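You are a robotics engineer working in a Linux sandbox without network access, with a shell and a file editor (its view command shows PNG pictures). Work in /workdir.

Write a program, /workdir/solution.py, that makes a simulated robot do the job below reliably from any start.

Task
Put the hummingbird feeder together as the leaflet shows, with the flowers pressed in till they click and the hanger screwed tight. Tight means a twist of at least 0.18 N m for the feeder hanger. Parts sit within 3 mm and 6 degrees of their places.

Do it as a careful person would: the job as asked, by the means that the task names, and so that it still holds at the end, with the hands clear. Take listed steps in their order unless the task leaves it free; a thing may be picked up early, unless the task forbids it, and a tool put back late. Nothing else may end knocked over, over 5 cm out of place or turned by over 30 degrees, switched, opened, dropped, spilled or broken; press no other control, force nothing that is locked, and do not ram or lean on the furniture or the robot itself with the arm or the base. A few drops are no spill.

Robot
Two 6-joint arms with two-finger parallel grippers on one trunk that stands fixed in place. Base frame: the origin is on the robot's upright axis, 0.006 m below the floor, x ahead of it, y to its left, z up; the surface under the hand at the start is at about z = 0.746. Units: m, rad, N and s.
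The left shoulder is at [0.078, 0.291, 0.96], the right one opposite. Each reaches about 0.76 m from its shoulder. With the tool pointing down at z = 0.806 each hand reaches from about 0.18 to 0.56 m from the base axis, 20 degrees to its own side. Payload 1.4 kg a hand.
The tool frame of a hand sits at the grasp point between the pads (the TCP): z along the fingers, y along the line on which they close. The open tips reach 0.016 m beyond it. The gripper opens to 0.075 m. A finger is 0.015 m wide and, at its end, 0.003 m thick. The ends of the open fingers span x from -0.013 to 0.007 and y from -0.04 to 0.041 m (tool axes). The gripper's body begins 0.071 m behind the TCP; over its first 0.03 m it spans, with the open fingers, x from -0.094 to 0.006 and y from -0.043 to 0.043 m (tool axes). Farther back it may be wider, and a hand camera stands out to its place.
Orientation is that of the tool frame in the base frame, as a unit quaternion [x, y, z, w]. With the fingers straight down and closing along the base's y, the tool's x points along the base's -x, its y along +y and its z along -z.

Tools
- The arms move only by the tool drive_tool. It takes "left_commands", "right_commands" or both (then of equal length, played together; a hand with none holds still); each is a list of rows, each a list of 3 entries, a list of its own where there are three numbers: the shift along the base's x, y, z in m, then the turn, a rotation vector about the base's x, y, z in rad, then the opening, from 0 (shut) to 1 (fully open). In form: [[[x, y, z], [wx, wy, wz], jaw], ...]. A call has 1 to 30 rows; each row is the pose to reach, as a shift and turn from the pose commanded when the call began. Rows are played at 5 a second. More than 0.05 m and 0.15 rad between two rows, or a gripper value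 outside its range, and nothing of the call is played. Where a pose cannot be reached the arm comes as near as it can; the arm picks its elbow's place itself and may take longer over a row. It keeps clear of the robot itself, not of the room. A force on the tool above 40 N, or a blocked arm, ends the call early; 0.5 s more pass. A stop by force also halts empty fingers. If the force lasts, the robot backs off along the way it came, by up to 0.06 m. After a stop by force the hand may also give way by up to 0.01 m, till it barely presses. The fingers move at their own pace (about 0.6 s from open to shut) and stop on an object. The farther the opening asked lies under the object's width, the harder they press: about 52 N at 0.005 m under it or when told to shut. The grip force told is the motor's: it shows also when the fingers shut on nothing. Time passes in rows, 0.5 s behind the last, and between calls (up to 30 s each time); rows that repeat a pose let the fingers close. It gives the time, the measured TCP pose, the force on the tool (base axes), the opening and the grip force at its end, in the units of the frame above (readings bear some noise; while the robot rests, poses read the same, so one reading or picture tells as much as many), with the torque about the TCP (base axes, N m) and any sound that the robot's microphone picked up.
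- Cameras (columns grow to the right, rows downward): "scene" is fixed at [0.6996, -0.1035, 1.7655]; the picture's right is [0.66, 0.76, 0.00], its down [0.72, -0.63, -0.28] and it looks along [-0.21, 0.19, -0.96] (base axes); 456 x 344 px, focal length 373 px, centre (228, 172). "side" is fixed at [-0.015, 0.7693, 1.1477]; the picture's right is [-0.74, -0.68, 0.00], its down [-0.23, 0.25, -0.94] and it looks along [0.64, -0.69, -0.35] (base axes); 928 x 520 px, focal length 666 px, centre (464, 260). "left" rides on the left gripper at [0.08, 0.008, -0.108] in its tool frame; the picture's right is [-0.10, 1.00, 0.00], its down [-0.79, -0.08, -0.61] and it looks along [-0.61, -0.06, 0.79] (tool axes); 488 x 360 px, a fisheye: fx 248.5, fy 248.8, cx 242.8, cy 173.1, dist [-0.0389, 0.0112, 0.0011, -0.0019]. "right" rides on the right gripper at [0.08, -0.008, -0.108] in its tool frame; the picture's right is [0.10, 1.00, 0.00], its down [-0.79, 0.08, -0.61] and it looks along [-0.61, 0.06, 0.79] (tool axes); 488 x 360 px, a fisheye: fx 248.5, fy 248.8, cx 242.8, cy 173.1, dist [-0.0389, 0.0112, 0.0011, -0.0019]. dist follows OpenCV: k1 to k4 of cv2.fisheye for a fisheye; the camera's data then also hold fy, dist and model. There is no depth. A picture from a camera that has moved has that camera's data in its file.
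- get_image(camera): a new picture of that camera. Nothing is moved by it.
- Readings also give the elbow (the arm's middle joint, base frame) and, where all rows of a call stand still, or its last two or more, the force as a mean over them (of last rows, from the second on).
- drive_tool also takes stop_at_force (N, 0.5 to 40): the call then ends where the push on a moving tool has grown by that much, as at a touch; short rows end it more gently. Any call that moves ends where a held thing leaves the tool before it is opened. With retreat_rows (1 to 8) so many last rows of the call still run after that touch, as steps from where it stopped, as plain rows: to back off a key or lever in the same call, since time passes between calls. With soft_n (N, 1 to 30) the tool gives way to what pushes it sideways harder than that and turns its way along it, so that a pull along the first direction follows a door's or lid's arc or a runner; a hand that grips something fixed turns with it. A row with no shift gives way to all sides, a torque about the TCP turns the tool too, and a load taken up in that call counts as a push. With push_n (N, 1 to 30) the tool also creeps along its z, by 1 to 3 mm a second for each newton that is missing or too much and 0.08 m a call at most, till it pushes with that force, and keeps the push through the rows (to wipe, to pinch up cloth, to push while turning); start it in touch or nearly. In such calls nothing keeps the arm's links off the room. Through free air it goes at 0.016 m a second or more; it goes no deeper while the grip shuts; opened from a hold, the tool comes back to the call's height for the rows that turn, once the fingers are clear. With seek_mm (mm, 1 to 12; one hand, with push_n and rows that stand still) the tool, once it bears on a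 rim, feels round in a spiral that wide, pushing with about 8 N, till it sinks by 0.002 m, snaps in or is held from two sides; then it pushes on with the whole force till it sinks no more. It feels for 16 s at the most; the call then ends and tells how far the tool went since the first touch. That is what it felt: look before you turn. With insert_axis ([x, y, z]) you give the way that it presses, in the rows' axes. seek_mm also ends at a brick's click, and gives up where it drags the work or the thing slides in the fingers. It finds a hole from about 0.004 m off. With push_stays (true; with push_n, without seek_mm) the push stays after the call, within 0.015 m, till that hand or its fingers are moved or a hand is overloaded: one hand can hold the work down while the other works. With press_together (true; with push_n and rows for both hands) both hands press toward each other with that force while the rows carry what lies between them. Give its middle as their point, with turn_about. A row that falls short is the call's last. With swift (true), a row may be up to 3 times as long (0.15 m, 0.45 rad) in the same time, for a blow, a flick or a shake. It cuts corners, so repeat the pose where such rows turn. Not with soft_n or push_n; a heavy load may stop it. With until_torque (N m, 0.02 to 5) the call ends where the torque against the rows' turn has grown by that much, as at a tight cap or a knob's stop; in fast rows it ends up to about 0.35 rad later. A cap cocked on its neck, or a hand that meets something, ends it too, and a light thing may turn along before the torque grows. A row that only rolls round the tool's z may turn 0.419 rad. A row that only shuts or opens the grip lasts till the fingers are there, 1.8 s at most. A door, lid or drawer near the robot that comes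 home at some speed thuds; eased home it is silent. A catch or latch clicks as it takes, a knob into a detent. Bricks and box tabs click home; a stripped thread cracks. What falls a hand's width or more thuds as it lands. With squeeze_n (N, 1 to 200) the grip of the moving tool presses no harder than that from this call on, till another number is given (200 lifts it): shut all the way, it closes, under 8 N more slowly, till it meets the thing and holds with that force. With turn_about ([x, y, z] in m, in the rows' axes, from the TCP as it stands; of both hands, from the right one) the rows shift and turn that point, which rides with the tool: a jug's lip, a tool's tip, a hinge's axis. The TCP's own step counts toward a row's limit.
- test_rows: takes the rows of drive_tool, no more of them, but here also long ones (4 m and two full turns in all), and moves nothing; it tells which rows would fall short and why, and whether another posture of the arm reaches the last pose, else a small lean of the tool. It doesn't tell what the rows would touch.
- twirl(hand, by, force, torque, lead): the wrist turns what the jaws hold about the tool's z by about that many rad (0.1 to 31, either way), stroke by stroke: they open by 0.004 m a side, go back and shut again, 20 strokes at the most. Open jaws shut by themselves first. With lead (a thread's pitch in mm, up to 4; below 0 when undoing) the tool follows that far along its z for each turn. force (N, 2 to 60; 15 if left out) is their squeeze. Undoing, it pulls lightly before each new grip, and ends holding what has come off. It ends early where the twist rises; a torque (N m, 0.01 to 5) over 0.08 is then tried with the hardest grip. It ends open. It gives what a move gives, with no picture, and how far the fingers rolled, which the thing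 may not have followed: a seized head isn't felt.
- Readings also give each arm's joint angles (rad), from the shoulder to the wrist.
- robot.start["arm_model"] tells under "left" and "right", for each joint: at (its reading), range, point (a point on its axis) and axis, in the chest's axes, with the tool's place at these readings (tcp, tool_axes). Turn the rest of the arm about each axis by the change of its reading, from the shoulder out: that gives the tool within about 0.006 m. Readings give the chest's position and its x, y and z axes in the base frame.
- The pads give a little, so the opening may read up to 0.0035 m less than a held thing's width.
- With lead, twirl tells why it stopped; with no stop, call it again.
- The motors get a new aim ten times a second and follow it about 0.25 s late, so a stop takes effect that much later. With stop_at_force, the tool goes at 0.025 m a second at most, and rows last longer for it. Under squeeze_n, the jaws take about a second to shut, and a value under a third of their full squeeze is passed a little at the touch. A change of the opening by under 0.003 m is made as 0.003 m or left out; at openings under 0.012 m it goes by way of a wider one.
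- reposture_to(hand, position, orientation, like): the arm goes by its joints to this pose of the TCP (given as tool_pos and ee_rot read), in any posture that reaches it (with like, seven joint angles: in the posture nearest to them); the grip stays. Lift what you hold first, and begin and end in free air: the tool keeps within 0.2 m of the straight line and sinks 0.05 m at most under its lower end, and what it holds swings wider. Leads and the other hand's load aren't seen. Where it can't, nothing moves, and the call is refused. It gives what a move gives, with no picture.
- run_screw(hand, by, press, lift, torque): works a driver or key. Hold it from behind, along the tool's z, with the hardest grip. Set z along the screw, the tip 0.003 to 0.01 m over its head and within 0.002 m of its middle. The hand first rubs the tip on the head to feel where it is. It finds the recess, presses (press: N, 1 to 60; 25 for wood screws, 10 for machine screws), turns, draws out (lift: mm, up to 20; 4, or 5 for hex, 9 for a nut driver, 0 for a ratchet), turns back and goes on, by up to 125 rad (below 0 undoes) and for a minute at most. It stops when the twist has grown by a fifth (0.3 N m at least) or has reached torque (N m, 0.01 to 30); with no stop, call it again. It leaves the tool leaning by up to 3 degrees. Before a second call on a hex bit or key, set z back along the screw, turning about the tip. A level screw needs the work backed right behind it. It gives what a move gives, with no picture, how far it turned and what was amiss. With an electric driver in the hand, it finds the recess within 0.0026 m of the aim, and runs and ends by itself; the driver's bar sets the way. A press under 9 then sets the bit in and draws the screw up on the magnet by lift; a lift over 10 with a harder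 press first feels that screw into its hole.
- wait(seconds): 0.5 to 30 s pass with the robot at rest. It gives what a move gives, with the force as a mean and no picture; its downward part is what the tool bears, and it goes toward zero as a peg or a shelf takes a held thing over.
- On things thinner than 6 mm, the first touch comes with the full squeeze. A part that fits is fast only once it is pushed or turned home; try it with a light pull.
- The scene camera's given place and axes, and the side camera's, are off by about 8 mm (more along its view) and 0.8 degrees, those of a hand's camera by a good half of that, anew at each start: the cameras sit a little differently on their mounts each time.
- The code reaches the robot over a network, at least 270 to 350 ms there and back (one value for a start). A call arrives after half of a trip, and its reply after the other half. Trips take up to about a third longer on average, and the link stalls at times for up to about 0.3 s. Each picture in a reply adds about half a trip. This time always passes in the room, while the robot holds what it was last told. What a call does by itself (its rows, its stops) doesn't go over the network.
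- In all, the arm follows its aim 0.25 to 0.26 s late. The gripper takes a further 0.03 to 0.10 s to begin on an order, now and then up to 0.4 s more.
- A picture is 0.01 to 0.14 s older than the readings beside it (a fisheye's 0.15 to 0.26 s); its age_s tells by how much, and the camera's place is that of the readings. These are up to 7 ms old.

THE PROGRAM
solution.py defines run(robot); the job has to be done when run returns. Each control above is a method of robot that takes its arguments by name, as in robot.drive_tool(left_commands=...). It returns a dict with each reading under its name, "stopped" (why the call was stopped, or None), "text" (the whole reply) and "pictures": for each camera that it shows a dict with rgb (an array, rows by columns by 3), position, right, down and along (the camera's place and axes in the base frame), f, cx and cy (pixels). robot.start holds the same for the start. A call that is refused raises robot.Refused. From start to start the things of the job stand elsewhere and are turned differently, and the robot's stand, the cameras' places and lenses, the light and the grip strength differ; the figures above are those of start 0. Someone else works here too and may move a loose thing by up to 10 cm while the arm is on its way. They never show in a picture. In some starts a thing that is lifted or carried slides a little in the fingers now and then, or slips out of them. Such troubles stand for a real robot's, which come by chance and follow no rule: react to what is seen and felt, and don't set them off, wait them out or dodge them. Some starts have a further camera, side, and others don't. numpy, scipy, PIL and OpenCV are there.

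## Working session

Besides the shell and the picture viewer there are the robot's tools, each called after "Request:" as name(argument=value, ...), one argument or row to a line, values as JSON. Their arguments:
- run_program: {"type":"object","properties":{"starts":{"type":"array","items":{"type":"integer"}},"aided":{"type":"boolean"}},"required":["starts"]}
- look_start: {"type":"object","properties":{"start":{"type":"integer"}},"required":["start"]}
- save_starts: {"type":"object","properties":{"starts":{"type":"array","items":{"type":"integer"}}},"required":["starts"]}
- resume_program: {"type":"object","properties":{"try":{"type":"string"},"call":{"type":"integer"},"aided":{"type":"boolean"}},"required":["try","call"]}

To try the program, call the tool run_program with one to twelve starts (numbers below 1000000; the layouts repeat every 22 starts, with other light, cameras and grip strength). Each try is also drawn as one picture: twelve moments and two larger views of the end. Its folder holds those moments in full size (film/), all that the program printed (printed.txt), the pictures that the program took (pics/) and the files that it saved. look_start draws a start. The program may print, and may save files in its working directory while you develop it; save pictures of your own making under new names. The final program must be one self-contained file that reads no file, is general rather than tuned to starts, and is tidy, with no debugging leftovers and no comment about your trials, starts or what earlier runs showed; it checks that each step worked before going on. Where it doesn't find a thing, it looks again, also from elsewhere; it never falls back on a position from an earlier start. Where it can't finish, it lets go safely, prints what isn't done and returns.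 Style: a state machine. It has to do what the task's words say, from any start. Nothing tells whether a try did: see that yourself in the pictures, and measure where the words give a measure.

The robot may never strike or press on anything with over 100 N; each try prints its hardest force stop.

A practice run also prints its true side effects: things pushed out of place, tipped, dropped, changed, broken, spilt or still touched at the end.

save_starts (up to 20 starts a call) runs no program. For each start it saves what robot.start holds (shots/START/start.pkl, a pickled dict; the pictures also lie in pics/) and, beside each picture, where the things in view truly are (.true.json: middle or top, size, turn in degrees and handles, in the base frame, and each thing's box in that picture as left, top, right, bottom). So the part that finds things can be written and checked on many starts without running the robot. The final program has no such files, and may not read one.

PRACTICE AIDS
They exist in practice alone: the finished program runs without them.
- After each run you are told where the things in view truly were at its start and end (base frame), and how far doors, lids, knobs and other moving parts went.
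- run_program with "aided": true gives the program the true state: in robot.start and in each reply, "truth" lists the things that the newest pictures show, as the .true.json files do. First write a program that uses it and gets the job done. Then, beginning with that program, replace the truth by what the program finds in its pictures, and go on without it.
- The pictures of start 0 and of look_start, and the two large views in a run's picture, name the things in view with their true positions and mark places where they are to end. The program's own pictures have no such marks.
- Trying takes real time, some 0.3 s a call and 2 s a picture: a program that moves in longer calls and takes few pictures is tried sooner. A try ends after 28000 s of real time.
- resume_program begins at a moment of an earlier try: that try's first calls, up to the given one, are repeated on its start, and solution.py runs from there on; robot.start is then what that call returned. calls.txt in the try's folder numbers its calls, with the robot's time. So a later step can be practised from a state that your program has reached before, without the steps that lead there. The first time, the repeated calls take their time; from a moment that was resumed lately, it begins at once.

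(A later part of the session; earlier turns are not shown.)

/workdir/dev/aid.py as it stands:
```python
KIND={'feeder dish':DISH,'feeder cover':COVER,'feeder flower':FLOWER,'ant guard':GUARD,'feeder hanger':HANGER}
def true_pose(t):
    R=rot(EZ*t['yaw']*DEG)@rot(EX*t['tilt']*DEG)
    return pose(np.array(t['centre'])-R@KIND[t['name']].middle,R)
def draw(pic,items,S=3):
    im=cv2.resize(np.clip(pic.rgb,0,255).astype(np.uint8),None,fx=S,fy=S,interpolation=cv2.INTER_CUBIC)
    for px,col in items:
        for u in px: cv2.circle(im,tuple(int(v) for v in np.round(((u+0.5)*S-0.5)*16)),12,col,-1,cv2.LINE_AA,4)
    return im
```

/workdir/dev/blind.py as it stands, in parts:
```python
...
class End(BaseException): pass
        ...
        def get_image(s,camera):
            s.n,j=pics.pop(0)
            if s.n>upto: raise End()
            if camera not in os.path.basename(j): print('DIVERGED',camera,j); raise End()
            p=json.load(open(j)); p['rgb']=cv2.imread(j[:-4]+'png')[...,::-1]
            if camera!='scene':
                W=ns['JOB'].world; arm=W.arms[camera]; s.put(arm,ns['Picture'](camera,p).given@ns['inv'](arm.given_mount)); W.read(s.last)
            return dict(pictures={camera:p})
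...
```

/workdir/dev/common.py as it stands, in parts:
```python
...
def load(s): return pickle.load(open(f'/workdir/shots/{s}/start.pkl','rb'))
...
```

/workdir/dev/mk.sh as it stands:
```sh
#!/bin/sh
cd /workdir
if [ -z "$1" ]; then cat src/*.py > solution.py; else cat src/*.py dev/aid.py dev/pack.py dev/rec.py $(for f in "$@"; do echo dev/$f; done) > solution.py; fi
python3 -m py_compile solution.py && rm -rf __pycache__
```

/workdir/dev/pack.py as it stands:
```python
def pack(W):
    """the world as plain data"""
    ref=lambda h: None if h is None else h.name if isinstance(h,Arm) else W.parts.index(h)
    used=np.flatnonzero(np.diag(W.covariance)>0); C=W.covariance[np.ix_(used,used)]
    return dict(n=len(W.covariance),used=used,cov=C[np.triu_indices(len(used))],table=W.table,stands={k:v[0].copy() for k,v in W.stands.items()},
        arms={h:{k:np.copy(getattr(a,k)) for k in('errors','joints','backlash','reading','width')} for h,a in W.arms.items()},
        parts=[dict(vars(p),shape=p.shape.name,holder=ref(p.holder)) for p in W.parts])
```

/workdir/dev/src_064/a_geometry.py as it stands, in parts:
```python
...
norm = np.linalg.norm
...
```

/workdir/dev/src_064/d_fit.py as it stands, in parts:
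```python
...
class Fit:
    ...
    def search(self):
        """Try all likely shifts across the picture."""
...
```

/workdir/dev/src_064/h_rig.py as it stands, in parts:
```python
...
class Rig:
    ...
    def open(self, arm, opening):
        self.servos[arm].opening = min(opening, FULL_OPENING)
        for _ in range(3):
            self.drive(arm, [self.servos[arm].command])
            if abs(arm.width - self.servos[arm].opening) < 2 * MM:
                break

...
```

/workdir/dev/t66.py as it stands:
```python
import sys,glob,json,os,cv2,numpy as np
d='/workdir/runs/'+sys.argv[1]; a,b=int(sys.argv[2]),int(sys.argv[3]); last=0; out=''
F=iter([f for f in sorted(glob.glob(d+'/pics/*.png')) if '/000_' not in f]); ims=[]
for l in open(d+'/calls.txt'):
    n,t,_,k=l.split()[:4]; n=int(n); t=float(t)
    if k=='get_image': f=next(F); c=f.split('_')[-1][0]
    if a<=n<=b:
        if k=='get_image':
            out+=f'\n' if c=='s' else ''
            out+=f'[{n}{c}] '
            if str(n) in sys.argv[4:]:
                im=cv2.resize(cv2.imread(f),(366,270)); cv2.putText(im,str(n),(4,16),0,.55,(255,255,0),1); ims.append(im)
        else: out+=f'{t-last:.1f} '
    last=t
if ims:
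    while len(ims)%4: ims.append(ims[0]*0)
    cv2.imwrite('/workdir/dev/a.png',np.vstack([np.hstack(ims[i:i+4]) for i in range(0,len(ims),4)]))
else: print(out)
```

View /workdir/dev/a.png

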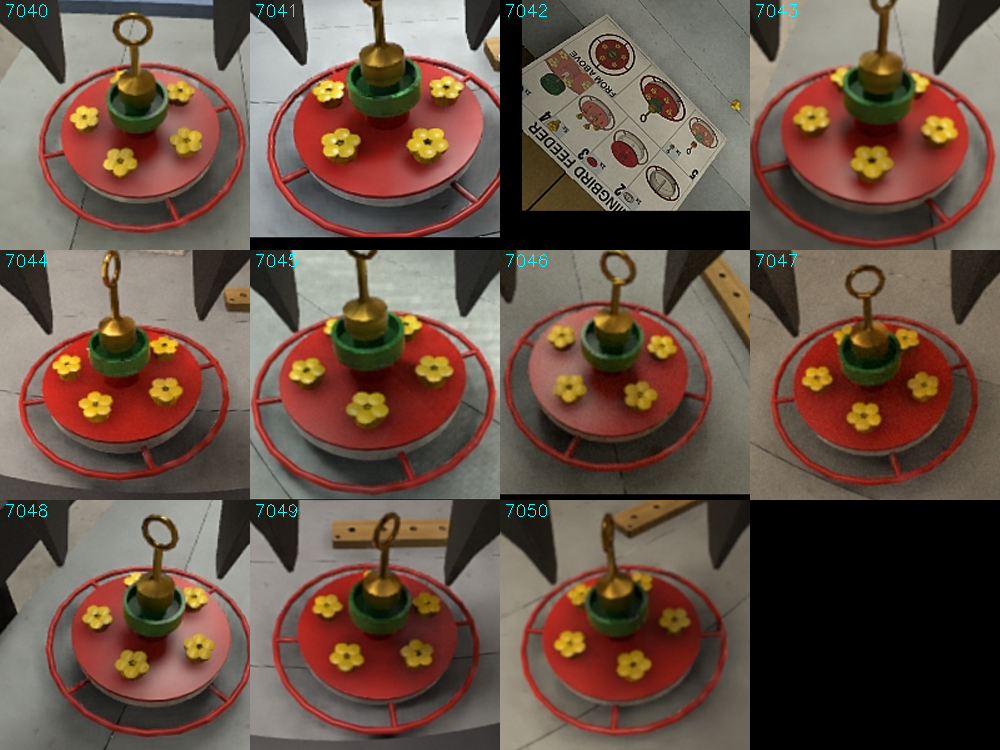

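```bash
cd /workdir/dev; python3 t66.py 064_start7048 290 495 419 433 447 461 472 473 476 479
```

```text
(no output)
```

View /workdir/dev/a.png

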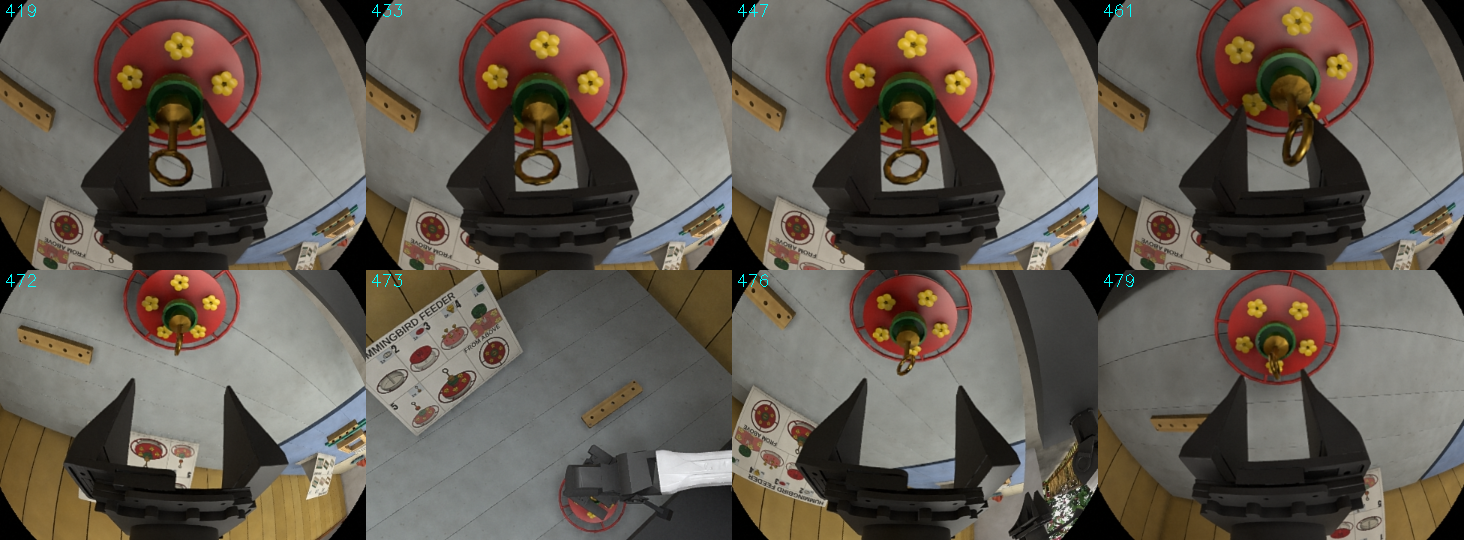

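Request:
save_starts(
  starts=[7048],
)

```text
shots/7048: start.pkl, pics/000_scene.true.json, pics/000_right.true.json, pics/000_left.true.json, pics/000_side.true.json
```

```bash
cd /workdir; dev/mk.sh; cp solution.py dev/final_067.py; grep -c -E "pickle|REC|say\(" solution.py
```

```text
3
```

Request:
run_program(
  starts=[7051,7052,7053,7054,7055,7056,7057,7058,7059,7060,7061],
)

```text
start 7051: the program ran to its end; ended at 806 s after 407 calls; force stops 0; side effects: none; picture: runs/068_start7051/film.png
truly, at the start (base frame, m): feeder dish middle [0.486, 0.085, 0.787], turned -35.0 degrees; feeder cover middle [0.387, 0.342, 0.762], turned 4.0 degrees; ant guard middle [0.596, -0.156, 0.754], turned -139.0 degrees; feeder flower middle [0.379, -0.096, 0.758], turned 47.0 degrees; feeder flower middle [0.607, -0.233, 0.758], turned -19.0 degrees; feeder flower middle [0.38, -0.403, 0.758], turned -6.0 degrees; feeder flower middle [0.282, -0.193, 0.758], turned -132.0 degrees; feeder flower middle [0.536, -0.289, 0.758], turned 36.0 degrees; feeder hanger middle [0.5, -0.12, 0.756], turned -167.0 degrees
truly, at the end (base frame, m): feeder dish middle [0.31, 0.043, 0.787], turned -68.0 degrees; feeder cover middle [0.31, 0.042, 0.785], turned -51.0 degrees; ant guard middle [0.31, 0.043, 0.808], turned -129.0 degrees; feeder flower middle [0.339, 0.007, 0.781], turned 31.0 degrees; feeder flower middle [0.267, 0.054, 0.781], turned 37.0 degrees; feeder flower middle [0.352, 0.058, 0.781], turned 39.0 degrees; feeder flower middle [0.286, 0.005, 0.781], turned -151.0 degrees; feeder flower middle [0.308, 0.087, 0.781], turned 94.0 degrees; feeder hanger middle [0.31, 0.043, 0.853], turned -59.0 degrees
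The feeder is put together.

start 7052: the program ran to its end; ended at 1006 s after 500 calls; force stops 0; side effects: none; picture: runs/068_start7052/film.png
truly, at the start (base frame, m): feeder dish middle [0.685, 0.126, 0.778], turned -5.0 degrees; feeder cover middle [0.489, 0.373, 0.753], turned -136.0 degrees; ant guard middle [0.518, 0.099, 0.745], turned -79.0 degrees; feeder flower middle [0.41, 0.121, 0.749], turned -156.0 degrees; feeder flower middle [0.724, -0.211, 0.749], turned 90.0 degrees; feeder flower middle [0.583, -0.004, 0.749], turned 111.0 degrees; feeder flower middle [0.42, -0.314, 0.749], turned -95.0 degrees; feeder flower middle [0.362, 0.009, 0.749], turned -116.0 degrees; feeder hanger middle [0.621, -0.079, 0.747], turned -14.0 degrees
truly, at the end (base frame, m): feeder dish middle [0.331, -0.148, 0.778], turned -93.0 degrees; feeder cover middle [0.331, -0.149, 0.776], turned 128.0 degrees; ant guard middle [0.331, -0.149, 0.799], turned -133.0 degrees; feeder flower middle [0.357, -0.112, 0.772], turned 143.0 degrees; feeder flower middle [0.289, -0.164, 0.772], turned 91.0 degrees; feeder flower middle [0.304, -0.113, 0.772], turned -16.0 degrees; feeder flower middle [0.375, -0.162, 0.772], turned -100.0 degrees; feeder flower middle [0.333, -0.194, 0.772], turned 155.0 degrees; feeder hanger middle [0.331, -0.148, 0.844], turned 54.0 degrees
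set_down: stopped in row 9 (left hand): the held thing left the tool; the commanded pose is now the measured one
insert: stopped in row 4 (right hand): the held thing left the tool; the commanded pose is now the measured one
The feeder is put together.

start 7053: the program ran to its end; ended at 909 s after 453 calls; force stops 0; side effects: none; picture: runs/068_start7053/film.png
truly, at the start (base frame, m): feeder dish middle [0.574, 0.073, 0.789], turned 76.0 degrees; feeder cover middle [0.542, 0.38, 0.764], turned 9.0 degrees; ant guard middle [0.647, -0.104, 0.757], turned 154.0 degrees; feeder flower middle [0.382, -0.315, 0.76], turned -26.0 degrees; feeder flower middle [0.541, -0.231, 0.76], turned -59.0 degrees; feeder flower middle [0.29, -0.068, 0.76], turned -152.0 degrees; feeder flower middle [0.403, 0.021, 0.76], turned 157.0 degrees; feeder flower middle [0.293, 0.052, 0.76], turned 147.0 degrees; feeder hanger middle [0.296, -0.307, 0.758], turned 18.0 degrees
truly, at the end (base frame, m): feeder dish middle [0.356, 0.226, 0.789], turned 49.0 degrees; feeder cover middle [0.355, 0.226, 0.787], turned -35.0 degrees; ant guard middle [0.356, 0.226, 0.811], turned -157.0 degrees; feeder flower middle [0.342, 0.183, 0.784], turned 14.0 degrees; feeder flower middle [0.31, 0.225, 0.784], turned 179.0 degrees; feeder flower middle [0.392, 0.2, 0.784], turned -114.0 degrees; feeder flower middle [0.341, 0.269, 0.784], turned 134.0 degrees; feeder flower middle [0.391, 0.253, 0.784], turned -175.0 degrees; feeder hanger middle [0.356, 0.226, 0.856], turned -118.0 degrees
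insert: the feeder is not where it was
approach: no way to take up the flower
The feeder is put together.

start 7054: the program ran to its end; ended at 781 s after 416 calls; force stops 0; side effects: none; picture: runs/068_start7054/film.png
truly, at the start (base frame, m): feeder dish middle [0.421, 0.16, 0.78], turned -107.0 degrees; feeder cover middle [0.558, 0.37, 0.755], turned -74.0 degrees; ant guard middle [0.59, 0.0, 0.748], turned 169.0 degrees; feeder flower middle [0.329, -0.178, 0.751], turned 128.0 degrees; feeder flower middle [0.516, -0.157, 0.751], turned -64.0 degrees; feeder flower middle [0.421, -0.151, 0.751], turned 31.0 degrees; feeder flower middle [0.348, -0.118, 0.751], turned -50.0 degrees; feeder flower middle [0.547, -0.213, 0.751], turned 85.0 degrees; feeder hanger middle [0.345, -0.03, 0.749], turned -67.0 degrees
truly, at the end (base frame, m): feeder dish middle [0.406, 0.154, 0.78], turned -118.0 degrees; feeder cover middle [0.406, 0.154, 0.778], turned -112.0 degrees; ant guard middle [0.406, 0.154, 0.802], turned 169.0 degrees; feeder flower middle [0.389, 0.113, 0.774], turned 138.0 degrees; feeder flower middle [0.395, 0.198, 0.774], turned -26.0 degrees; feeder flower middle [0.361, 0.158, 0.774], turned 38.0 degrees; feeder flower middle [0.44, 0.125, 0.774], turned -11.0 degrees; feeder flower middle [0.444, 0.178, 0.774], turned 130.0 degrees; feeder hanger middle [0.406, 0.154, 0.846], turned -40.0 degrees
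regrip: the flower is not seen in its port
The feeder is put together.

start 7055: the program ran to its end; ended at 854 s after 447 calls; force stops 0; side effects: none; picture: runs/068_start7055/film.png
truly, at the start (base frame, m): feeder dish middle [0.419, 0.133, 0.779], turned 15.0 degrees; feeder cover middle [0.55, 0.345, 0.754], turned 14.0 degrees; ant guard middle [0.688, -0.037, 0.746], turned 162.0 degrees; feeder flower middle [0.382, -0.221, 0.75], turned -13.0 degrees; feeder flower middle [0.618, 0.095, 0.75], turned 92.0 degrees; feeder flower middle [0.575, 0.04, 0.75], turned -37.0 degrees; feeder flower middle [0.361, -0.077, 0.75], turned -150.0 degrees; feeder flower middle [0.545, -0.22, 0.75], turned -132.0 degrees; feeder hanger middle [0.342, -0.274, 0.747], turned -119.0 degrees
truly, at the end (base frame, m): feeder dish middle [0.318, 0.078, 0.779], turned -25.0 degrees; feeder cover middle [0.318, 0.078, 0.777], turned -63.0 degrees; ant guard middle [0.318, 0.078, 0.8], turned 166.0 degrees; feeder flower middle [0.287, 0.046, 0.773], turned 8.0 degrees; feeder flower middle [0.363, 0.085, 0.773], turned 95.0 degrees; feeder flower middle [0.325, 0.122, 0.773], turned -92.0 degrees; feeder flower middle [0.339, 0.038, 0.773], turned -175.0 degrees; feeder flower middle [0.278, 0.098, 0.773], turned -74.0 degrees; feeder hanger middle [0.318, 0.078, 0.845], turned 161.0 degrees
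The feeder is put together.

start 7056: the program ran to its end; ended at 842 s after 445 calls; force stops 0; side effects: none; picture: runs/068_start7056/film.png
truly, at the start (base frame, m): feeder dish middle [0.487, 0.082, 0.778], turned 23.0 degrees; feeder cover middle [0.515, 0.315, 0.753], turned 15.0 degrees; ant guard middle [0.581, -0.082, 0.746], turned 104.0 degrees; feeder flower middle [0.377, -0.167, 0.749], turned 53.0 degrees; feeder flower middle [0.459, -0.239, 0.747], turned -67.0 degrees; feeder flower middle [0.313, -0.227, 0.749], turned 6.0 degrees; feeder flower middle [0.68, -0.274, 0.749], turned 143.0 degrees; feeder flower middle [0.649, -0.06, 0.749], turned -1.0 degrees; feeder hanger middle [0.566, -0.24, 0.747], turned 31.0 degrees
truly, at the end (base frame, m): feeder dish middle [0.318, 0.023, 0.778], turned -27.0 degrees; feeder cover middle [0.319, 0.023, 0.776], turned -47.0 degrees; ant guard middle [0.319, 0.023, 0.8], turned 118.0 degrees; feeder flower middle [0.359, 0.042, 0.773], turned 84.0 degrees; feeder flower middle [0.313, 0.068, 0.773], turned -17.0 degrees; feeder flower middle [0.297, -0.017, 0.773], turned 6.0 degrees; feeder flower middle [0.35, -0.01, 0.773], turned -127.0 degrees; feeder flower middle [0.275, 0.031, 0.773], turned 55.0 degrees; feeder hanger middle [0.318, 0.023, 0.845], turned -49.0 degrees
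The feeder is put together.

start 7057: the program ran to its end; ended at 860 s after 428 calls; force stops 1, the hardest at 40 N; side effects: none; picture: runs/068_start7057/film.png
truly, at the start (base frame, m): feeder dish middle [0.563, 0.185, 0.785], turned -30.0 degrees; feeder cover middle [0.419, 0.446, 0.76], turned -113.0 degrees; ant guard middle [0.622, -0.024, 0.752], turned -77.0 degrees; feeder flower middle [0.407, 0.056, 0.756], turned 144.0 degrees; feeder flower middle [0.398, 0.171, 0.756], turned 140.0 degrees; feeder flower middle [0.376, 0.268, 0.756], turned -106.0 degrees; feeder flower middle [0.299, 0.199, 0.756], turned -27.0 degrees; feeder flower middle [0.638, -0.243, 0.756], turned 25.0 degrees; feeder hanger middle [0.445, -0.184, 0.753], turned 126.0 degrees
truly, at the end (base frame, m): feeder dish middle [0.303, -0.052, 0.785], turned -76.0 degrees; feeder cover middle [0.303, -0.053, 0.783], turned 159.0 degrees; ant guard middle [0.303, -0.052, 0.806], turned -49.0 degrees; feeder flower middle [0.328, -0.09, 0.779], turned 98.0 degrees; feeder flower middle [0.261, -0.036, 0.779], turned -118.0 degrees; feeder flower middle [0.347, -0.041, 0.779], turned -136.0 degrees; feeder flower middle [0.306, -0.008, 0.779], turned -43.0 degrees; feeder flower middle [0.275, -0.087, 0.779], turned 112.0 degrees; feeder hanger middle [0.474, -0.41, 0.758], turned -81.0 degrees
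insert: stopped in row 9 (left hand): the held thing left the tool; the commanded pose is now the measured one
approach: the flower is not where it was
press: stopped in row 4 (right hand): the force on the tool passed its limit at 40 N (the readings are from after the stop); the commanded pose is now the measured one
set_down: stopped in row 14 (right hand): the held thing left the tool; the commanded pose is now the measured one
Not done: hanger

start 7058: the program ran to its end; ended at 838 s after 440 calls; force stops 0; side effects: none; picture: runs/068_start7058/film.png
truly, at the start (base frame, m): feeder dish middle [0.574, 0.061, 0.772], turned 177.0 degrees; feeder cover middle [0.557, 0.329, 0.747], turned 72.0 degrees; ant guard middle [0.63, -0.232, 0.739], turned -109.0 degrees; feeder flower middle [0.536, -0.264, 0.743], turned 139.0 degrees; feeder flower middle [0.404, -0.255, 0.743], turned 161.0 degrees; feeder flower middle [0.593, -0.303, 0.743], turned 15.0 degrees; feeder flower middle [0.489, -0.115, 0.743], turned 118.0 degrees; feeder flower middle [0.346, 0.037, 0.743], turned -130.0 degrees; feeder hanger middle [0.369, -0.351, 0.74], turned -66.0 degrees
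truly, at the end (base frame, m): feeder dish middle [0.309, -0.115, 0.772], turned 73.0 degrees; feeder cover middle [0.309, -0.115, 0.77], turned -57.0 degrees; ant guard middle [0.309, -0.115, 0.793], turned -155.0 degrees; feeder flower middle [0.311, -0.07, 0.766], turned -90.0 degrees; feeder flower middle [0.333, -0.153, 0.766], turned 98.0 degrees; feeder flower middle [0.281, -0.15, 0.766], turned 30.0 degrees; feeder flower middle [0.267, -0.099, 0.766], turned 82.0 degrees; feeder flower middle [0.352, -0.103, 0.766], turned 135.0 degrees; feeder hanger middle [0.309, -0.115, 0.838], turned -97.0 degrees
The feeder is put together.

start 7059: the program ran to its end; ended at 878 s after 454 calls; force stops 0; side effects: none; picture: runs/068_start7059/film.png
truly, at the start (base frame, m): feeder dish middle [0.603, -0.033, 0.776], turned -104.0 degrees; feeder cover middle [0.5, 0.343, 0.751], turned -65.0 degrees; ant guard middle [0.383, -0.265, 0.743], turned 103.0 degrees; feeder flower middle [0.574, 0.163, 0.747], turned -14.0 degrees; feeder flower middle [0.567, 0.209, 0.747], turned -1.0 degrees; feeder flower middle [0.271, -0.124, 0.747], turned 162.0 degrees; feeder flower middle [0.369, -0.141, 0.747], turned 112.0 degrees; feeder flower middle [0.395, 0.181, 0.747], turned 174.0 degrees; feeder hanger middle [0.607, -0.263, 0.745], turned 26.0 degrees
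truly, at the end (base frame, m): feeder dish middle [0.31, 0.068, 0.776], turned -160.0 degrees; feeder cover middle [0.309, 0.069, 0.774], turned 160.0 degrees; ant guard middle [0.31, 0.069, 0.797], turned 77.0 degrees; feeder flower middle [0.311, 0.114, 0.77], turned -125.0 degrees; feeder flower middle [0.335, 0.032, 0.77], turned -90.0 degrees; feeder flower middle [0.282, 0.033, 0.77], turned 101.0 degrees; feeder flower middle [0.352, 0.082, 0.77], turned 52.0 degrees; feeder flower middle [0.267, 0.084, 0.77], turned 27.0 degrees; feeder hanger middle [0.31, 0.068, 0.842], turned 128.0 degrees
The feeder is put together.

start 7060: the program ran to its end; ended at 789 s after 434 calls; force stops 0; side effects: none; picture: runs/068_start7060/film.png
truly, at the start (base frame, m): feeder dish middle [0.417, 0.178, 0.773], turned 2.0 degrees; feeder cover middle [0.656, 0.352, 0.748], turned -119.0 degrees; ant guard middle [0.567, 0.186, 0.74], turned -101.0 degrees; feeder flower middle [0.588, 0.048, 0.744], turned 155.0 degrees; feeder flower middle [0.424, -0.055, 0.744], turned 122.0 degrees; feeder flower middle [0.375, 0.03, 0.744], turned -137.0 degrees; feeder flower middle [0.725, 0.02, 0.744], turned 61.0 degrees; feeder flower middle [0.492, -0.039, 0.744], turned -17.0 degrees; feeder hanger middle [0.425, -0.18, 0.741], turned -120.0 degrees
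truly, at the end (base frame, m): feeder dish middle [0.408, 0.177, 0.773], turned -44.0 degrees; feeder cover middle [0.407, 0.177, 0.771], turned 176.0 degrees; ant guard middle [0.407, 0.177, 0.794], turned -145.0 degrees; feeder flower middle [0.396, 0.221, 0.767], turned 134.0 degrees; feeder flower middle [0.391, 0.135, 0.767], turned 94.0 degrees; feeder flower middle [0.442, 0.148, 0.767], turned -152.0 degrees; feeder flower middle [0.446, 0.201, 0.767], turned 74.0 degrees; feeder flower middle [0.363, 0.18, 0.767], turned -29.0 degrees; feeder hanger middle [0.408, 0.177, 0.839], turned -32.0 degrees
The feeder is put together.

start 7061: the program ran to its end; ended at 824 s after 418 calls; force stops 0; side effects: none; picture: runs/068_start7061/film.png
truly, at the start (base frame, m): feeder dish middle [0.468, 0.117, 0.774], turned -115.0 degrees; feeder cover middle [0.599, 0.413, 0.749], turned 0.0 degrees; ant guard middle [0.637, 0.166, 0.742], turned 71.0 degrees; feeder flower middle [0.482, -0.19, 0.745], turned -94.0 degrees; feeder flower middle [0.304, 0.077, 0.745], turned -52.0 degrees; feeder flower middle [0.657, 0.086, 0.745], turned -156.0 degrees; feeder flower middle [0.515, -0.079, 0.745], turned -4.0 degrees; feeder flower middle [0.36, -0.209, 0.745], turned -129.0 degrees; feeder hanger middle [0.476, -0.313, 0.743], turned -120.0 degrees
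truly, at the end (base frame, m): feeder dish middle [0.32, -0.071, 0.774], turned 174.0 degrees; feeder cover middle [0.32, -0.071, 0.772], turned -111.0 degrees; ant guard middle [0.32, -0.071, 0.796], turned -17.0 degrees; feeder flower middle [0.303, -0.113, 0.769], turned -73.0 degrees; feeder flower middle [0.354, -0.1, 0.769], turned -104.0 degrees; feeder flower middle [0.308, -0.028, 0.769], turned 91.0 degrees; feeder flower middle [0.275, -0.069, 0.769], turned 47.0 degrees; feeder flower middle [0.358, -0.047, 0.769], turned -137.0 degrees; feeder hanger middle [0.32, -0.071, 0.841], turned -25.0 degrees
grasp: the flower is not between the fingers
The feeder is put together.
```

View /workdir/runs/068_start7057/film.png

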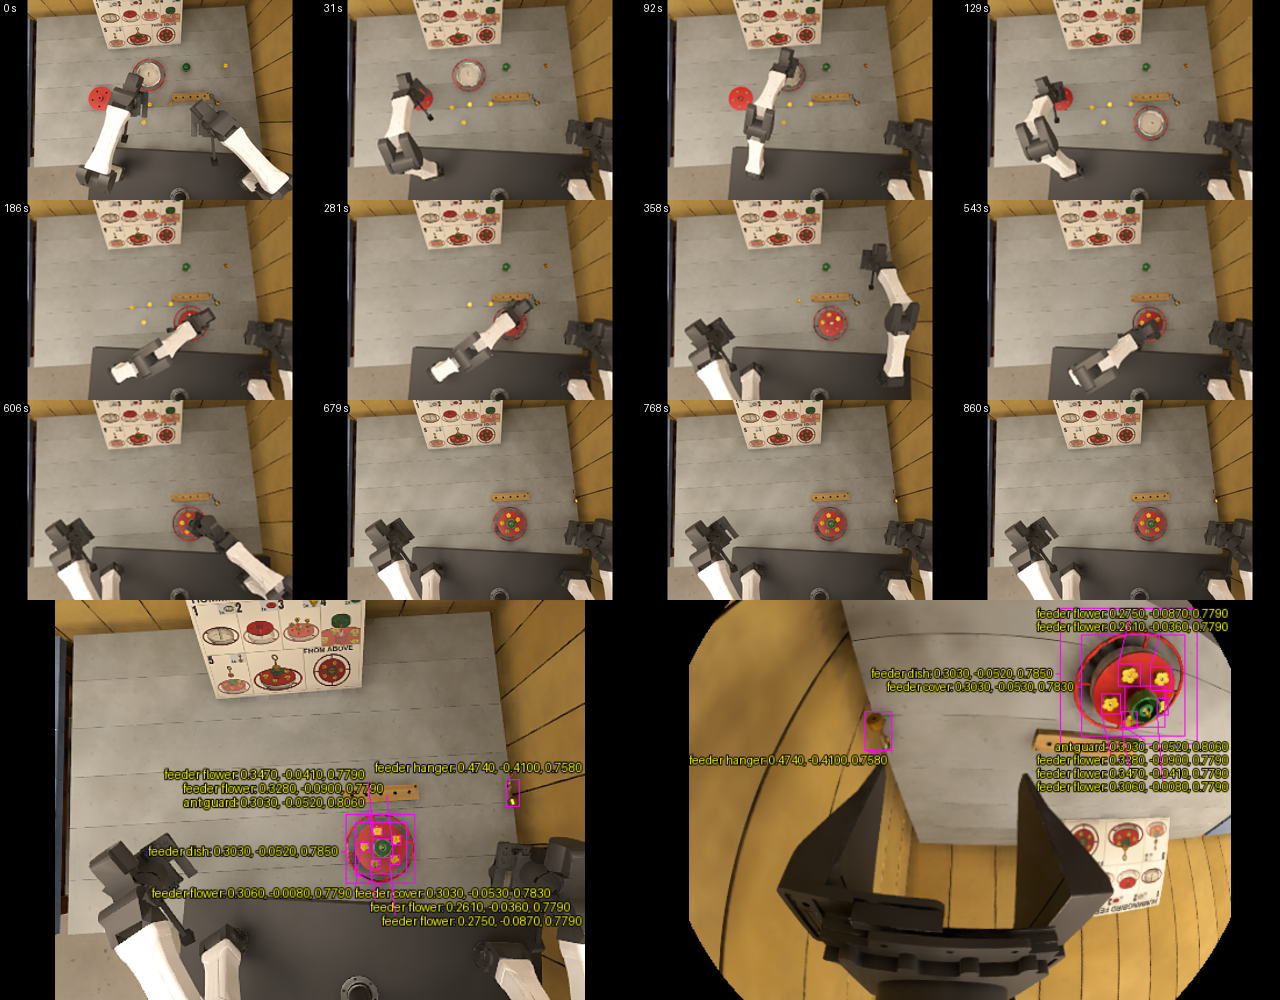

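Request:
save_starts(
  starts=[7057],
)

```text
shots/7057: start.pkl, pics/000_scene.true.json, pics/000_right.true.json, pics/000_left.true.json, pics/000_side.true.json
```

```bash
cd /workdir/dev; cp -r ../src src_068; mv final_067.py final_068.py; python3 t66.py 068_start7057 40 428
```

```text
2.7 1.1 2.3 [43l] 4.2 [45l] 2.6 2.0 1.6 1.2 3.0 [51l] 
[52s] 5.9 [54l] 3.6 [56l] 2.3 1.2 [59l] 2.6 1.2 2.2 [63l] 3.1 1.6 1.4 2.0 [68l] 
[69s] 2.4 [71l] 3.6 [73l] 2.3 [75l] 2.6 1.2 2.2 [79l] 5.0 [81l] 4.1 [83l] 1.6 1.2 [86l] 1.6 1.2 1.2 2.0 2.2 1.4 2.9 1.1 3.0 [96l] 
[97s] 4.3 [99l] 3.6 1.2 [102l] 2.3 1.2 [105l] 2.7 1.2 2.2 [109l] 3.8 [111l] 3.0 [113l] 1.5 1.2 [116l] 1.5 2.0 1.4 1.2 1.6 1.6 1.6 1.6 1.2 2.0 [127l] 
[128s] 4.5 [130l] 3.8 [132l] 2.3 [134l] 2.8 1.2 2.2 [138l] 5.0 [140l] 2.7 [142l] 1.6 1.2 [145l] 1.6 1.2 1.2 2.0 1.4 1.2 1.6 1.6 1.6 1.2 2.0 [157l] 
[158s] 3.9 [160l] 3.1 1.0 2.0 [164l] 
[165s] 3.0 [167l] 3.6 [169l] 2.3 [171l] 2.9 1.2 2.3 [175l] 4.1 [177l] 2.8 [179l] 1.6 1.2 [182l] 1.5 1.2 1.2 2.0 1.2 1.7 1.5 1.6 1.2 2.0 [193l] 
[194s] 7.0 4.1 [197r] 3.8 [199r] 2.2 [201r] 2.7 1.2 2.0 [205r] 4.9 [207r] 26.6 [209r] 1.6 1.3 [212r] 1.6 2.2 1.2 1.6 1.6 1.6 1.7 1.6 1.0 2.2 3.9 [224r] 
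[225s] 2.5 [227r] 2.7 [229r] 2.0 [231r] 2.4 2.6 1.2 1.6 1.6 1.2 2.0 [239r] 
[240s] 6.7 4.5 [243l] 3.6 [245l] 2.3 [247l] 2.8 1.2 2.3 [251l] 8.9 [253l] [254l] 2.8 2.0 1.6 1.2 3.0 [260l] 
[261s] 7.6 [263l] 18.4 [265l] 2.3 [267l] 3.1 1.2 2.2 [271l] 4.8 [273l] 2.8 [275l] 1.6 1.2 [278l] 1.6 2.0 1.4 1.2 1.6 1.7 1.5 2.3 [287l] 3.8 [289l] 2.0 1.2 1.2 [293l] 2.4 2.3 1.2 1.6 1.6 1.6 1.2 2.0 [302l] 
[303s] 6.0 4.5 [306r] 3.6 [308r] 2.2 1.2 1.2 1.2 [313r] 2.9 1.2 2.2 [317r] 4.1 [319r] 3.0 [321r] 1.6 1.2 [324r] 1.5 1.2 1.2 2.2 1.4 3.1 2.6 1.6 1.2 3.0 [335r] 
[336s] 7.5 [338r] 3.7 [340r] 2.4 1.2 1.2 1.2 [345r] 2.7 1.2 2.2 [349r] 7.7 1.6 1.6 3.1 [354r] 7.4 
[356s] 3.6 [358l] 3.8 [360l] 3.5 [362l] 5.2 [364l] 3.7 [366l] 3.1 [368l] 3.9 [370l] 3.1 [372l] 3.2 [374l] 2.7 
[376s] 2.8 [378r] 3.7 [380r] 3.3 [382r] 3.4 [384r] 3.8 [386r] 12.7 [388r] 3.1 [390r] 15.4 
[392s] 3.6 [394l] 3.6 [396l] 3.5 [398l] 5.1 [400l] 3.7 [402l] 3.3 [404l] 3.9 [406l] 3.0 [408l] 3.4 [410l] 2.7 
[412s] 2.9 [414r] 3.6 [416r] 3.3 [418r] 3.4 [420r] 3.8 [422r] 13.6 [424r] 3.1 [426r] 13.4 3.3 
```

```bash
cd /workdir/dev; python3 t66.py 068_start7057 40 428 345 349 354 378 386 388 390 392; python3 - <<'E'
import glob,json
d='/workdir/runs/068_start7057'
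calls=[l.split() for l in open(d+'/calls.txt')]; js=[j for j in sorted(glob.glob(d+'/pics/*.json')) if '/000_' not in j and 'true' not in j]
for n,j in zip([int(c[0]) for c in calls if c[3]=='get_image'],js):
    if n in (212,345,349,354): p=json.load(open(j)); print(n,p['position'],p['along'])
E
grep -n "BENCH_TOP =\|WALL =" -B1 ../src/*.py; grep -n "^HANGER = " -A8 ../src/c_shapes.py
```

```text
212 [0.2823, -0.2188, 0.8603] [-0.0536, 0.9292, -0.3656]
345 [0.3998, -0.2306, 0.8958] [0.1956, 0.2392, -0.951]
349 [0.4003, -0.2293, 0.9209] [0.1995, 0.2392, -0.9503]
354 [0.261, -0.2788, 0.9462] [0.7731, 0.158, -0.6142]
../src/c_shapes.py-208-# The bench's top and the wall at its right end, measured from the rack that is screwed to it.
../src/c_shapes.py:209:BENCH_TOP = np.array([[-860, -330], [370, 530]]) * MM
../src/c_shapes.py:210:WALL = 395 * MM
188:HANGER = Shape(
189-    "hanger", YELLOW, 1000, 2, [0, 102],
190-    bulk=[lathe([(14, 0), (14, 16.5)]), lathe([(2.7, 16.5), (2.7, 34), (2.7, 50)], 8)],
191-    lit=[(YELLOW, lathe([(13.1, 0), (13.8, 0.7), (13.8, 15.7), (13.1, 16.4)], 32)),
192-         (YELLOW, lathe([(7, 16.4), (2.8, 21)], 12)), (YELLOW, lathe([(2.8, 17), (2.8, 50)], 12))],
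193-    wires=[(YELLOW, EYE, 1.9 * MM)], holes=[(YELLOW, circle(3, 0, 12), -1)],
194-    brim=np.vstack([EYE * 1.18 - EZ * 11 * MM + EY * y * MM for y in (-2, 2)]))
195-RACK = Shape(
196-    "rack", YELLOW, 9000, 2, [0], slack=0.7,
```

View /workdir/dev/a.png

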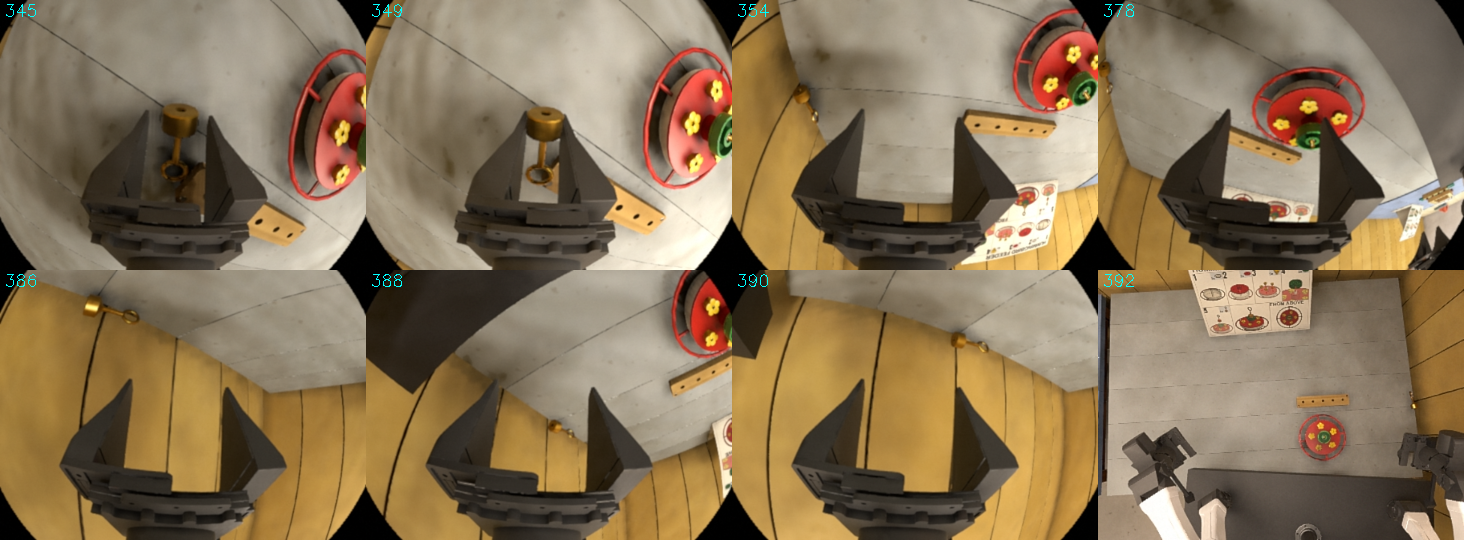

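```bash
cd /workdir/dev; cat > t69.py <<'E'
import glob,re,pickle,numpy as np
out=[]
for o in sorted(glob.glob('/workdir/runs/*/o.txt')):
    ev=[];part=None
    for l in open(o):
        w=l.split()
        if len(w)>3 and w[1]=='==': part=w[3]; state=w[2]
        if 'SETBACK' in l and 'held thing left' in l: ev.append((int(w[0]),part,state,int(re.search(r'row (\d+)',l)[1])))
    if not ev: continue
    try: L=pickle.load(open(o[:-5]+'log.pkl','rb'))
    except Exception: continue
    for n,part,state,row in ev:
        k,r=L[n][1:]; h='left' if 'left_commands' in k else 'right'; R=k[h+'_commands']; p=np.array(r[h+'_tool_pos'])
        P=np.array([[0,0,0]]+[x[0] for x in R]); v=np.linalg.norm(np.diff(P,axis=0)[max(row-3,0):row,:2],axis=1).mean()*5
        fl=lambda i:[t for t in L[i][2].get('truth',[]) if part in t['name']] if isinstance(L[i][2],dict) else []
        sc=[i for i in range(1,len(L)) if L[i][0]=='get_image' and L[i][1]['camera']=='scene']
        a=max([0]+[i for i in sc if i<n]); b=min([len(L)-1]+[i for i in sc if i>n])
        A=[t for i in range(max(a-30,0),n) for t in fl(i)]; Z=[t for i in range(n+1,b+1) if L[i][0]=='get_image' for t in fl(i)]
        new=[t for t in Z if A and min(np.linalg.norm(np.subtract(t['centre'],x['centre'])) for x in A)>.004]
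        if not new: continue
        t=min(new,key=lambda t:np.linalg.norm(t['centre']-p)) if part=='flower' else new[-1]
        out.append((part,round(1e3*np.linalg.norm((t['centre']-p)[:2])),round(1e3*(p[2]-t['centre'][2])),round(v*100)))
for part in sorted({o[0] for o in out}):
    print(part,' '.join(f'{d}(h{h} v{v})' for q,d,h,v in sorted(out) if q==part))
E
python3 t69.py
```

```text
ant 34(h119 v11) 62(h92 v17) 68(h120 v16)
cover 17(h185 v14) 49(h99 v15) 54(h118 v16) 57(h119 v12) 67(h119 v16) 75(h96 v17)
dish 22(h65 v6) 82(h70 v17) 158(h60 v12)
flower 17(h86 v10) 23(h49 v0) 24(h15 v0) 24(h45 v0) 27(h8 v0) 29(h36 v0) 30(h110 v11) 35(h114 v4) 36(h98 v5) 40(h50 v0) 54(h52 v10) 54(h225 v4) 55(h66 v17) 57(h8 v0) 60(h49 v4) 65(h92 v7) 68(h91 v12) 68(h123 v10) 69(h88 v15) 80(h61 v1) 80(h195 v12) 82(h110 v12) 136(h48 v3) 143(h81 v7) 166(h35 v1) 240(h166 v13)
hanger 20(h47 v0) 21(h9 v1) 26(h36 v0) 31(h54 v6) 47(h42 v13) 71(h48 v9) 97(h47 v1) 98(h35 v0) 125(h81 v8) 144(h117 v6) 195(h46 v6)
```

```bash
cd /workdir; cat runs/062*/printed.txt runs/063*/printed.txt | cut -c1-600; cat > solution.py <<'E'
def run(robot):
    s=robot.start
    print({k:s[k] for k in s if k in('stopped','heard','right_tool_pos','right_wrist_force','right_moment','right_grip_width','right_grasp_force','right_ee_rot')})
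    robot.get_image(camera='right')
E
```

```text
t: 204.1 | right_tool_pos: [0.2946, 0.0268, 0.7969] | right_ee_rot: [-0.471, 0.866, 0.097, 0.138] | right_wrist_force: [-2.5, 0.0, 6.4] | right_moment: [0.19, 0.0, 0.03] | right_grip_width: 0.0216 | right_grasp_force: 53.8 | right_joint angles: [0.93, 0.555, 0.0, 1.873, 0.379, 1.511, -0.056] | right joints allow a turn about the tool's z of: [2.094, -2.094] | heard: snap
t: 206.2 | right_tool_pos: [0.2968, 0.0277, 0.799] | right_ee_rot: [-0.469, 0.866, 0.101, 0.141] | right_wrist_force: [-1.1, 1.4, -0.6] | right_moment: [0.05, 0.04, -0.01] | right_grip_width: 0.0218 | right_grasp_force: 54.3 | right_joint angles: [0.925, 0.552, 0.0, 1.871, 0.375, 1.504, -0.056] | right joints allow a turn about the tool's z of: [2.094, -2.094] | stops so far: 1, the hardest at 40 N | stopped in row 4 (right hand): the force on the tool passed its limit at 40 N (the readings are from after the stop); the commanded pose is now the measured one
```

Request:
resume_program(
  try="068_start7057",
  call=218,
)

```text
start 7057: the program ran to its end; ended at 410 s after 1 calls; force stops 0; side effects: hf cover is still touched; hf flower4 is still touched; picture: runs/070_start7057/film.png
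truly, at the start (base frame, m): feeder dish middle [0.563, 0.185, 0.785], turned -30.0 degrees; feeder cover middle [0.419, 0.446, 0.76], turned -113.0 degrees; ant guard middle [0.622, -0.024, 0.752], turned -77.0 degrees; feeder flower middle [0.407, 0.056, 0.756], turned 144.0 degrees; feeder flower middle [0.398, 0.171, 0.756], turned 140.0 degrees; feeder flower middle [0.376, 0.268, 0.756], turned -106.0 degrees; feeder flower middle [0.299, 0.199, 0.756], turned -27.0 degrees; feeder flower middle [0.638, -0.243, 0.756], turned 25.0 degrees; feeder hanger middle [0.445, -0.184, 0.753], turned 126.0 degrees
truly, at the end (base frame, m): feeder dish middle [0.307, -0.055, 0.785], turned -74.0 degrees; feeder cover middle [0.307, -0.055, 0.783], turned 160.0 degrees; ant guard middle [0.622, -0.024, 0.752], turned -77.0 degrees; feeder flower middle [0.332, -0.092, 0.779], turned 99.0 degrees; feeder flower middle [0.423, 0.121, 0.756], turned -86.0 degrees; feeder flower middle [0.35, -0.042, 0.779], turned -135.0 degrees; feeder flower middle [0.309, -0.01, 0.779], turned -42.0 degrees; feeder flower middle [0.279, -0.09, 0.781], turned 114.0 degrees; feeder hanger middle [0.445, -0.184, 0.753], turned 126.0 degrees
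{'stopped': None, 'right_tool_pos': [0.2746, -0.0948, 0.7947], 'right_ee_rot': [-0.667, 0.698, 0.195, 0.174], 'right_wrist_force': [-0.6, -0.6, 11.0], 'right_moment': [-0.01, 0.09, -0.01], 'right_grip_width': 0.0224, 'right_grasp_force': 53.1}
```

Request:
resume_program(
  try="068_start7057",
  call=219,
)

```text
start 7057: the program ran to its end; ended at 412 s after 1 calls; force stops 1, the hardest at 40 N; side effects: hf flower4 is still touched; picture: runs/071_start7057/film.png
truly, at the start (base frame, m): feeder dish middle [0.563, 0.185, 0.785], turned -30.0 degrees; feeder cover middle [0.419, 0.446, 0.76], turned -113.0 degrees; ant guard middle [0.622, -0.024, 0.752], turned -77.0 degrees; feeder flower middle [0.407, 0.056, 0.756], turned 144.0 degrees; feeder flower middle [0.398, 0.171, 0.756], turned 140.0 degrees; feeder flower middle [0.376, 0.268, 0.756], turned -106.0 degrees; feeder flower middle [0.299, 0.199, 0.756], turned -27.0 degrees; feeder flower middle [0.638, -0.243, 0.756], turned 25.0 degrees; feeder hanger middle [0.445, -0.184, 0.753], turned 126.0 degrees
truly, at the end (base frame, m): feeder dish middle [0.307, -0.054, 0.785], turned -74.0 degrees; feeder cover middle [0.308, -0.053, 0.783], turned 159.0 degrees; ant guard middle [0.622, -0.024, 0.752], turned -77.0 degrees; feeder flower middle [0.332, -0.091, 0.779], turned 98.0 degrees; feeder flower middle [0.423, 0.121, 0.756], turned -86.0 degrees; feeder flower middle [0.351, -0.041, 0.779], turned -136.0 degrees; feeder flower middle [0.31, -0.008, 0.779], turned -42.0 degrees; feeder flower middle [0.28, -0.088, 0.782], turned 114.0 degrees; feeder hanger middle [0.445, -0.184, 0.753], turned 126.0 degrees
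{'stopped': 'stopped in row 4 (right hand): the force on the tool passed its limit at 40 N (the readings are from after the stop); the commanded pose is now the measured one', 'right_tool_pos': [0.276, -0.0919, 0.797], 'right_ee_rot': [-0.665, 0.696, 0.202, 0.181], 'right_wrist_force': [0.6, -0.4, -0.5], 'right_moment': [-0.01, 0.02, -0.01], 'right_grip_width': 0.0225, 'right_grasp_force': 54.1}
```

Request:
resume_program(
  try="060_start7029",
  call=106,
)

```text
start 7029: the program ran to its end; ended at 205 s after 1 calls; force stops 0; side effects: hf flower3 is still touched; picture: runs/072_start7029/film.png
truly, at the start (base frame, m): feeder dish middle [0.486, 0.085, 0.778], turned -35.0 degrees; feeder cover middle [0.387, 0.342, 0.753], turned 4.0 degrees; ant guard middle [0.596, -0.156, 0.746], turned -139.0 degrees; feeder flower middle [0.379, -0.096, 0.749], turned 47.0 degrees; feeder flower middle [0.607, -0.233, 0.749], turned -19.0 degrees; feeder flower middle [0.38, -0.403, 0.749], turned -6.0 degrees; feeder flower middle [0.282, -0.193, 0.749], turned -132.0 degrees; feeder flower middle [0.536, -0.289, 0.749], turned 36.0 degrees; feeder hanger middle [0.5, -0.12, 0.747], turned -167.0 degrees
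truly, at the end (base frame, m): feeder dish middle [0.325, 0.053, 0.778], turned -50.0 degrees; feeder cover middle [0.326, 0.054, 0.776], turned -49.0 degrees; ant guard middle [0.596, -0.156, 0.746], turned -139.0 degrees; feeder flower middle [0.379, -0.096, 0.749], turned 47.0 degrees; feeder flower middle [0.607, -0.233, 0.749], turned -19.0 degrees; feeder flower middle [0.303, 0.015, 0.773], turned -133.0 degrees; feeder flower middle [0.536, -0.289, 0.749], turned 36.0 degrees; feeder hanger middle [0.5, -0.12, 0.747], turned -167.0 degrees
{'stopped': None, 'right_tool_pos': [0.2946, 0.0268, 0.7969], 'right_ee_rot': [-0.471, 0.866, 0.097, 0.138], 'right_wrist_force': [-2.5, 0.0, 6.4], 'right_moment': [0.19, 0.0, 0.03], 'right_grip_width': 0.0216, 'right_grasp_force': 53.8, 'heard': 'snap'}
```

```bash
cd /workdir/dev; grep -n "^COVER = " -B3 -A8 ../src/c_shapes.py; grep -n "^SEATS\|^PORTS" ../src/*.py; cat > t70.py <<'E'
import glob,json,cv2,numpy as np,sys
d='/workdir/runs/'+sys.argv[1]
calls=[l.split() for l in open(d+'/calls.txt')]; F=[f for f in sorted(glob.glob(d+'/pics/*.png')) if '/000_' not in f]
M=dict(zip([c[0] for c in calls if c[3]=='get_image'],F)); ims=[]
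for a in sys.argv[2:]:
    f=M[a] if a in M else sorted(glob.glob(f'/workdir/runs/{a}*/pics/*.png'))[-1]
    im=cv2.resize(cv2.imread(f)[100:220,180:310],None,fx=3,fy=3,interpolation=cv2.INTER_CUBIC); cv2.putText(im,a,(4,16),0,.55,(255,255,0),1); ims.append(im)
while len(ims)%3: ims.append(ims[0]*0)
cv2.imwrite('a.png',np.vstack([np.hstack(ims[i:i+3]) for i in range(0,len(ims),3)]))
E
python3 t70.py 068_start7057 201 205 212 070_ 071_ 072_
```

```text
166-    + [(RED, bar(0.74 * end, end, 2.3)) for end in circle(PERCH_RADIUS, PERCH_Z, 4)],
167-    wires=[(RED, circle(PERCH_RADIUS, PERCH_Z), 2.6 * MM)],
168-    brim=lathe([(PERCH_RADIUS + 3, PERCH_Z), (PERCH_RADIUS, PERCH_Z + 3)], 48))
169:COVER = Shape(
170-    "cover", RED, 14000, 5, [0],
171-    bulk=[lathe([(62, 0), (68, 8), (68, 11), (55, 11), (42, 11), (28, 11)], 48), lathe([(15, 11), (15, 31)])],
172-    lit=[(RED, lathe([(67.9, 8.5), (68, 11)], 72)), (RED, lathe([(15, 11), (15, 31)]))],
173-    holes=[(RED, port + circle(4.7, 0, 16), 1) for port in PORTS] + [(RED, circle(5.7, 31, 16), 1)])
174-FLOWER = Shape(
175-    "flower", YELLOW, 500, 5, [0, 180, 73],
176-    bulk=[lathe([(4, 0), (4, 10.7)], 12), lathe([(8.9, 10.7), (8.9, 21)], 12)],
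177-    lit=[(YELLOW, lathe([(5.2, 21.7), (4.2, 22.4), (2, 22.9)], 16, c / MM)) for c in circle(7.4, 0, 5)],
../src/c_shapes.py:152:PORTS = circle(45, 11, 5)
../src/c_shapes.py:213:SEATS = {COVER: 23 * MM, FLOWER: -10.7 * MM, GUARD: 54 * MM, HANGER: 70 * MM}
```

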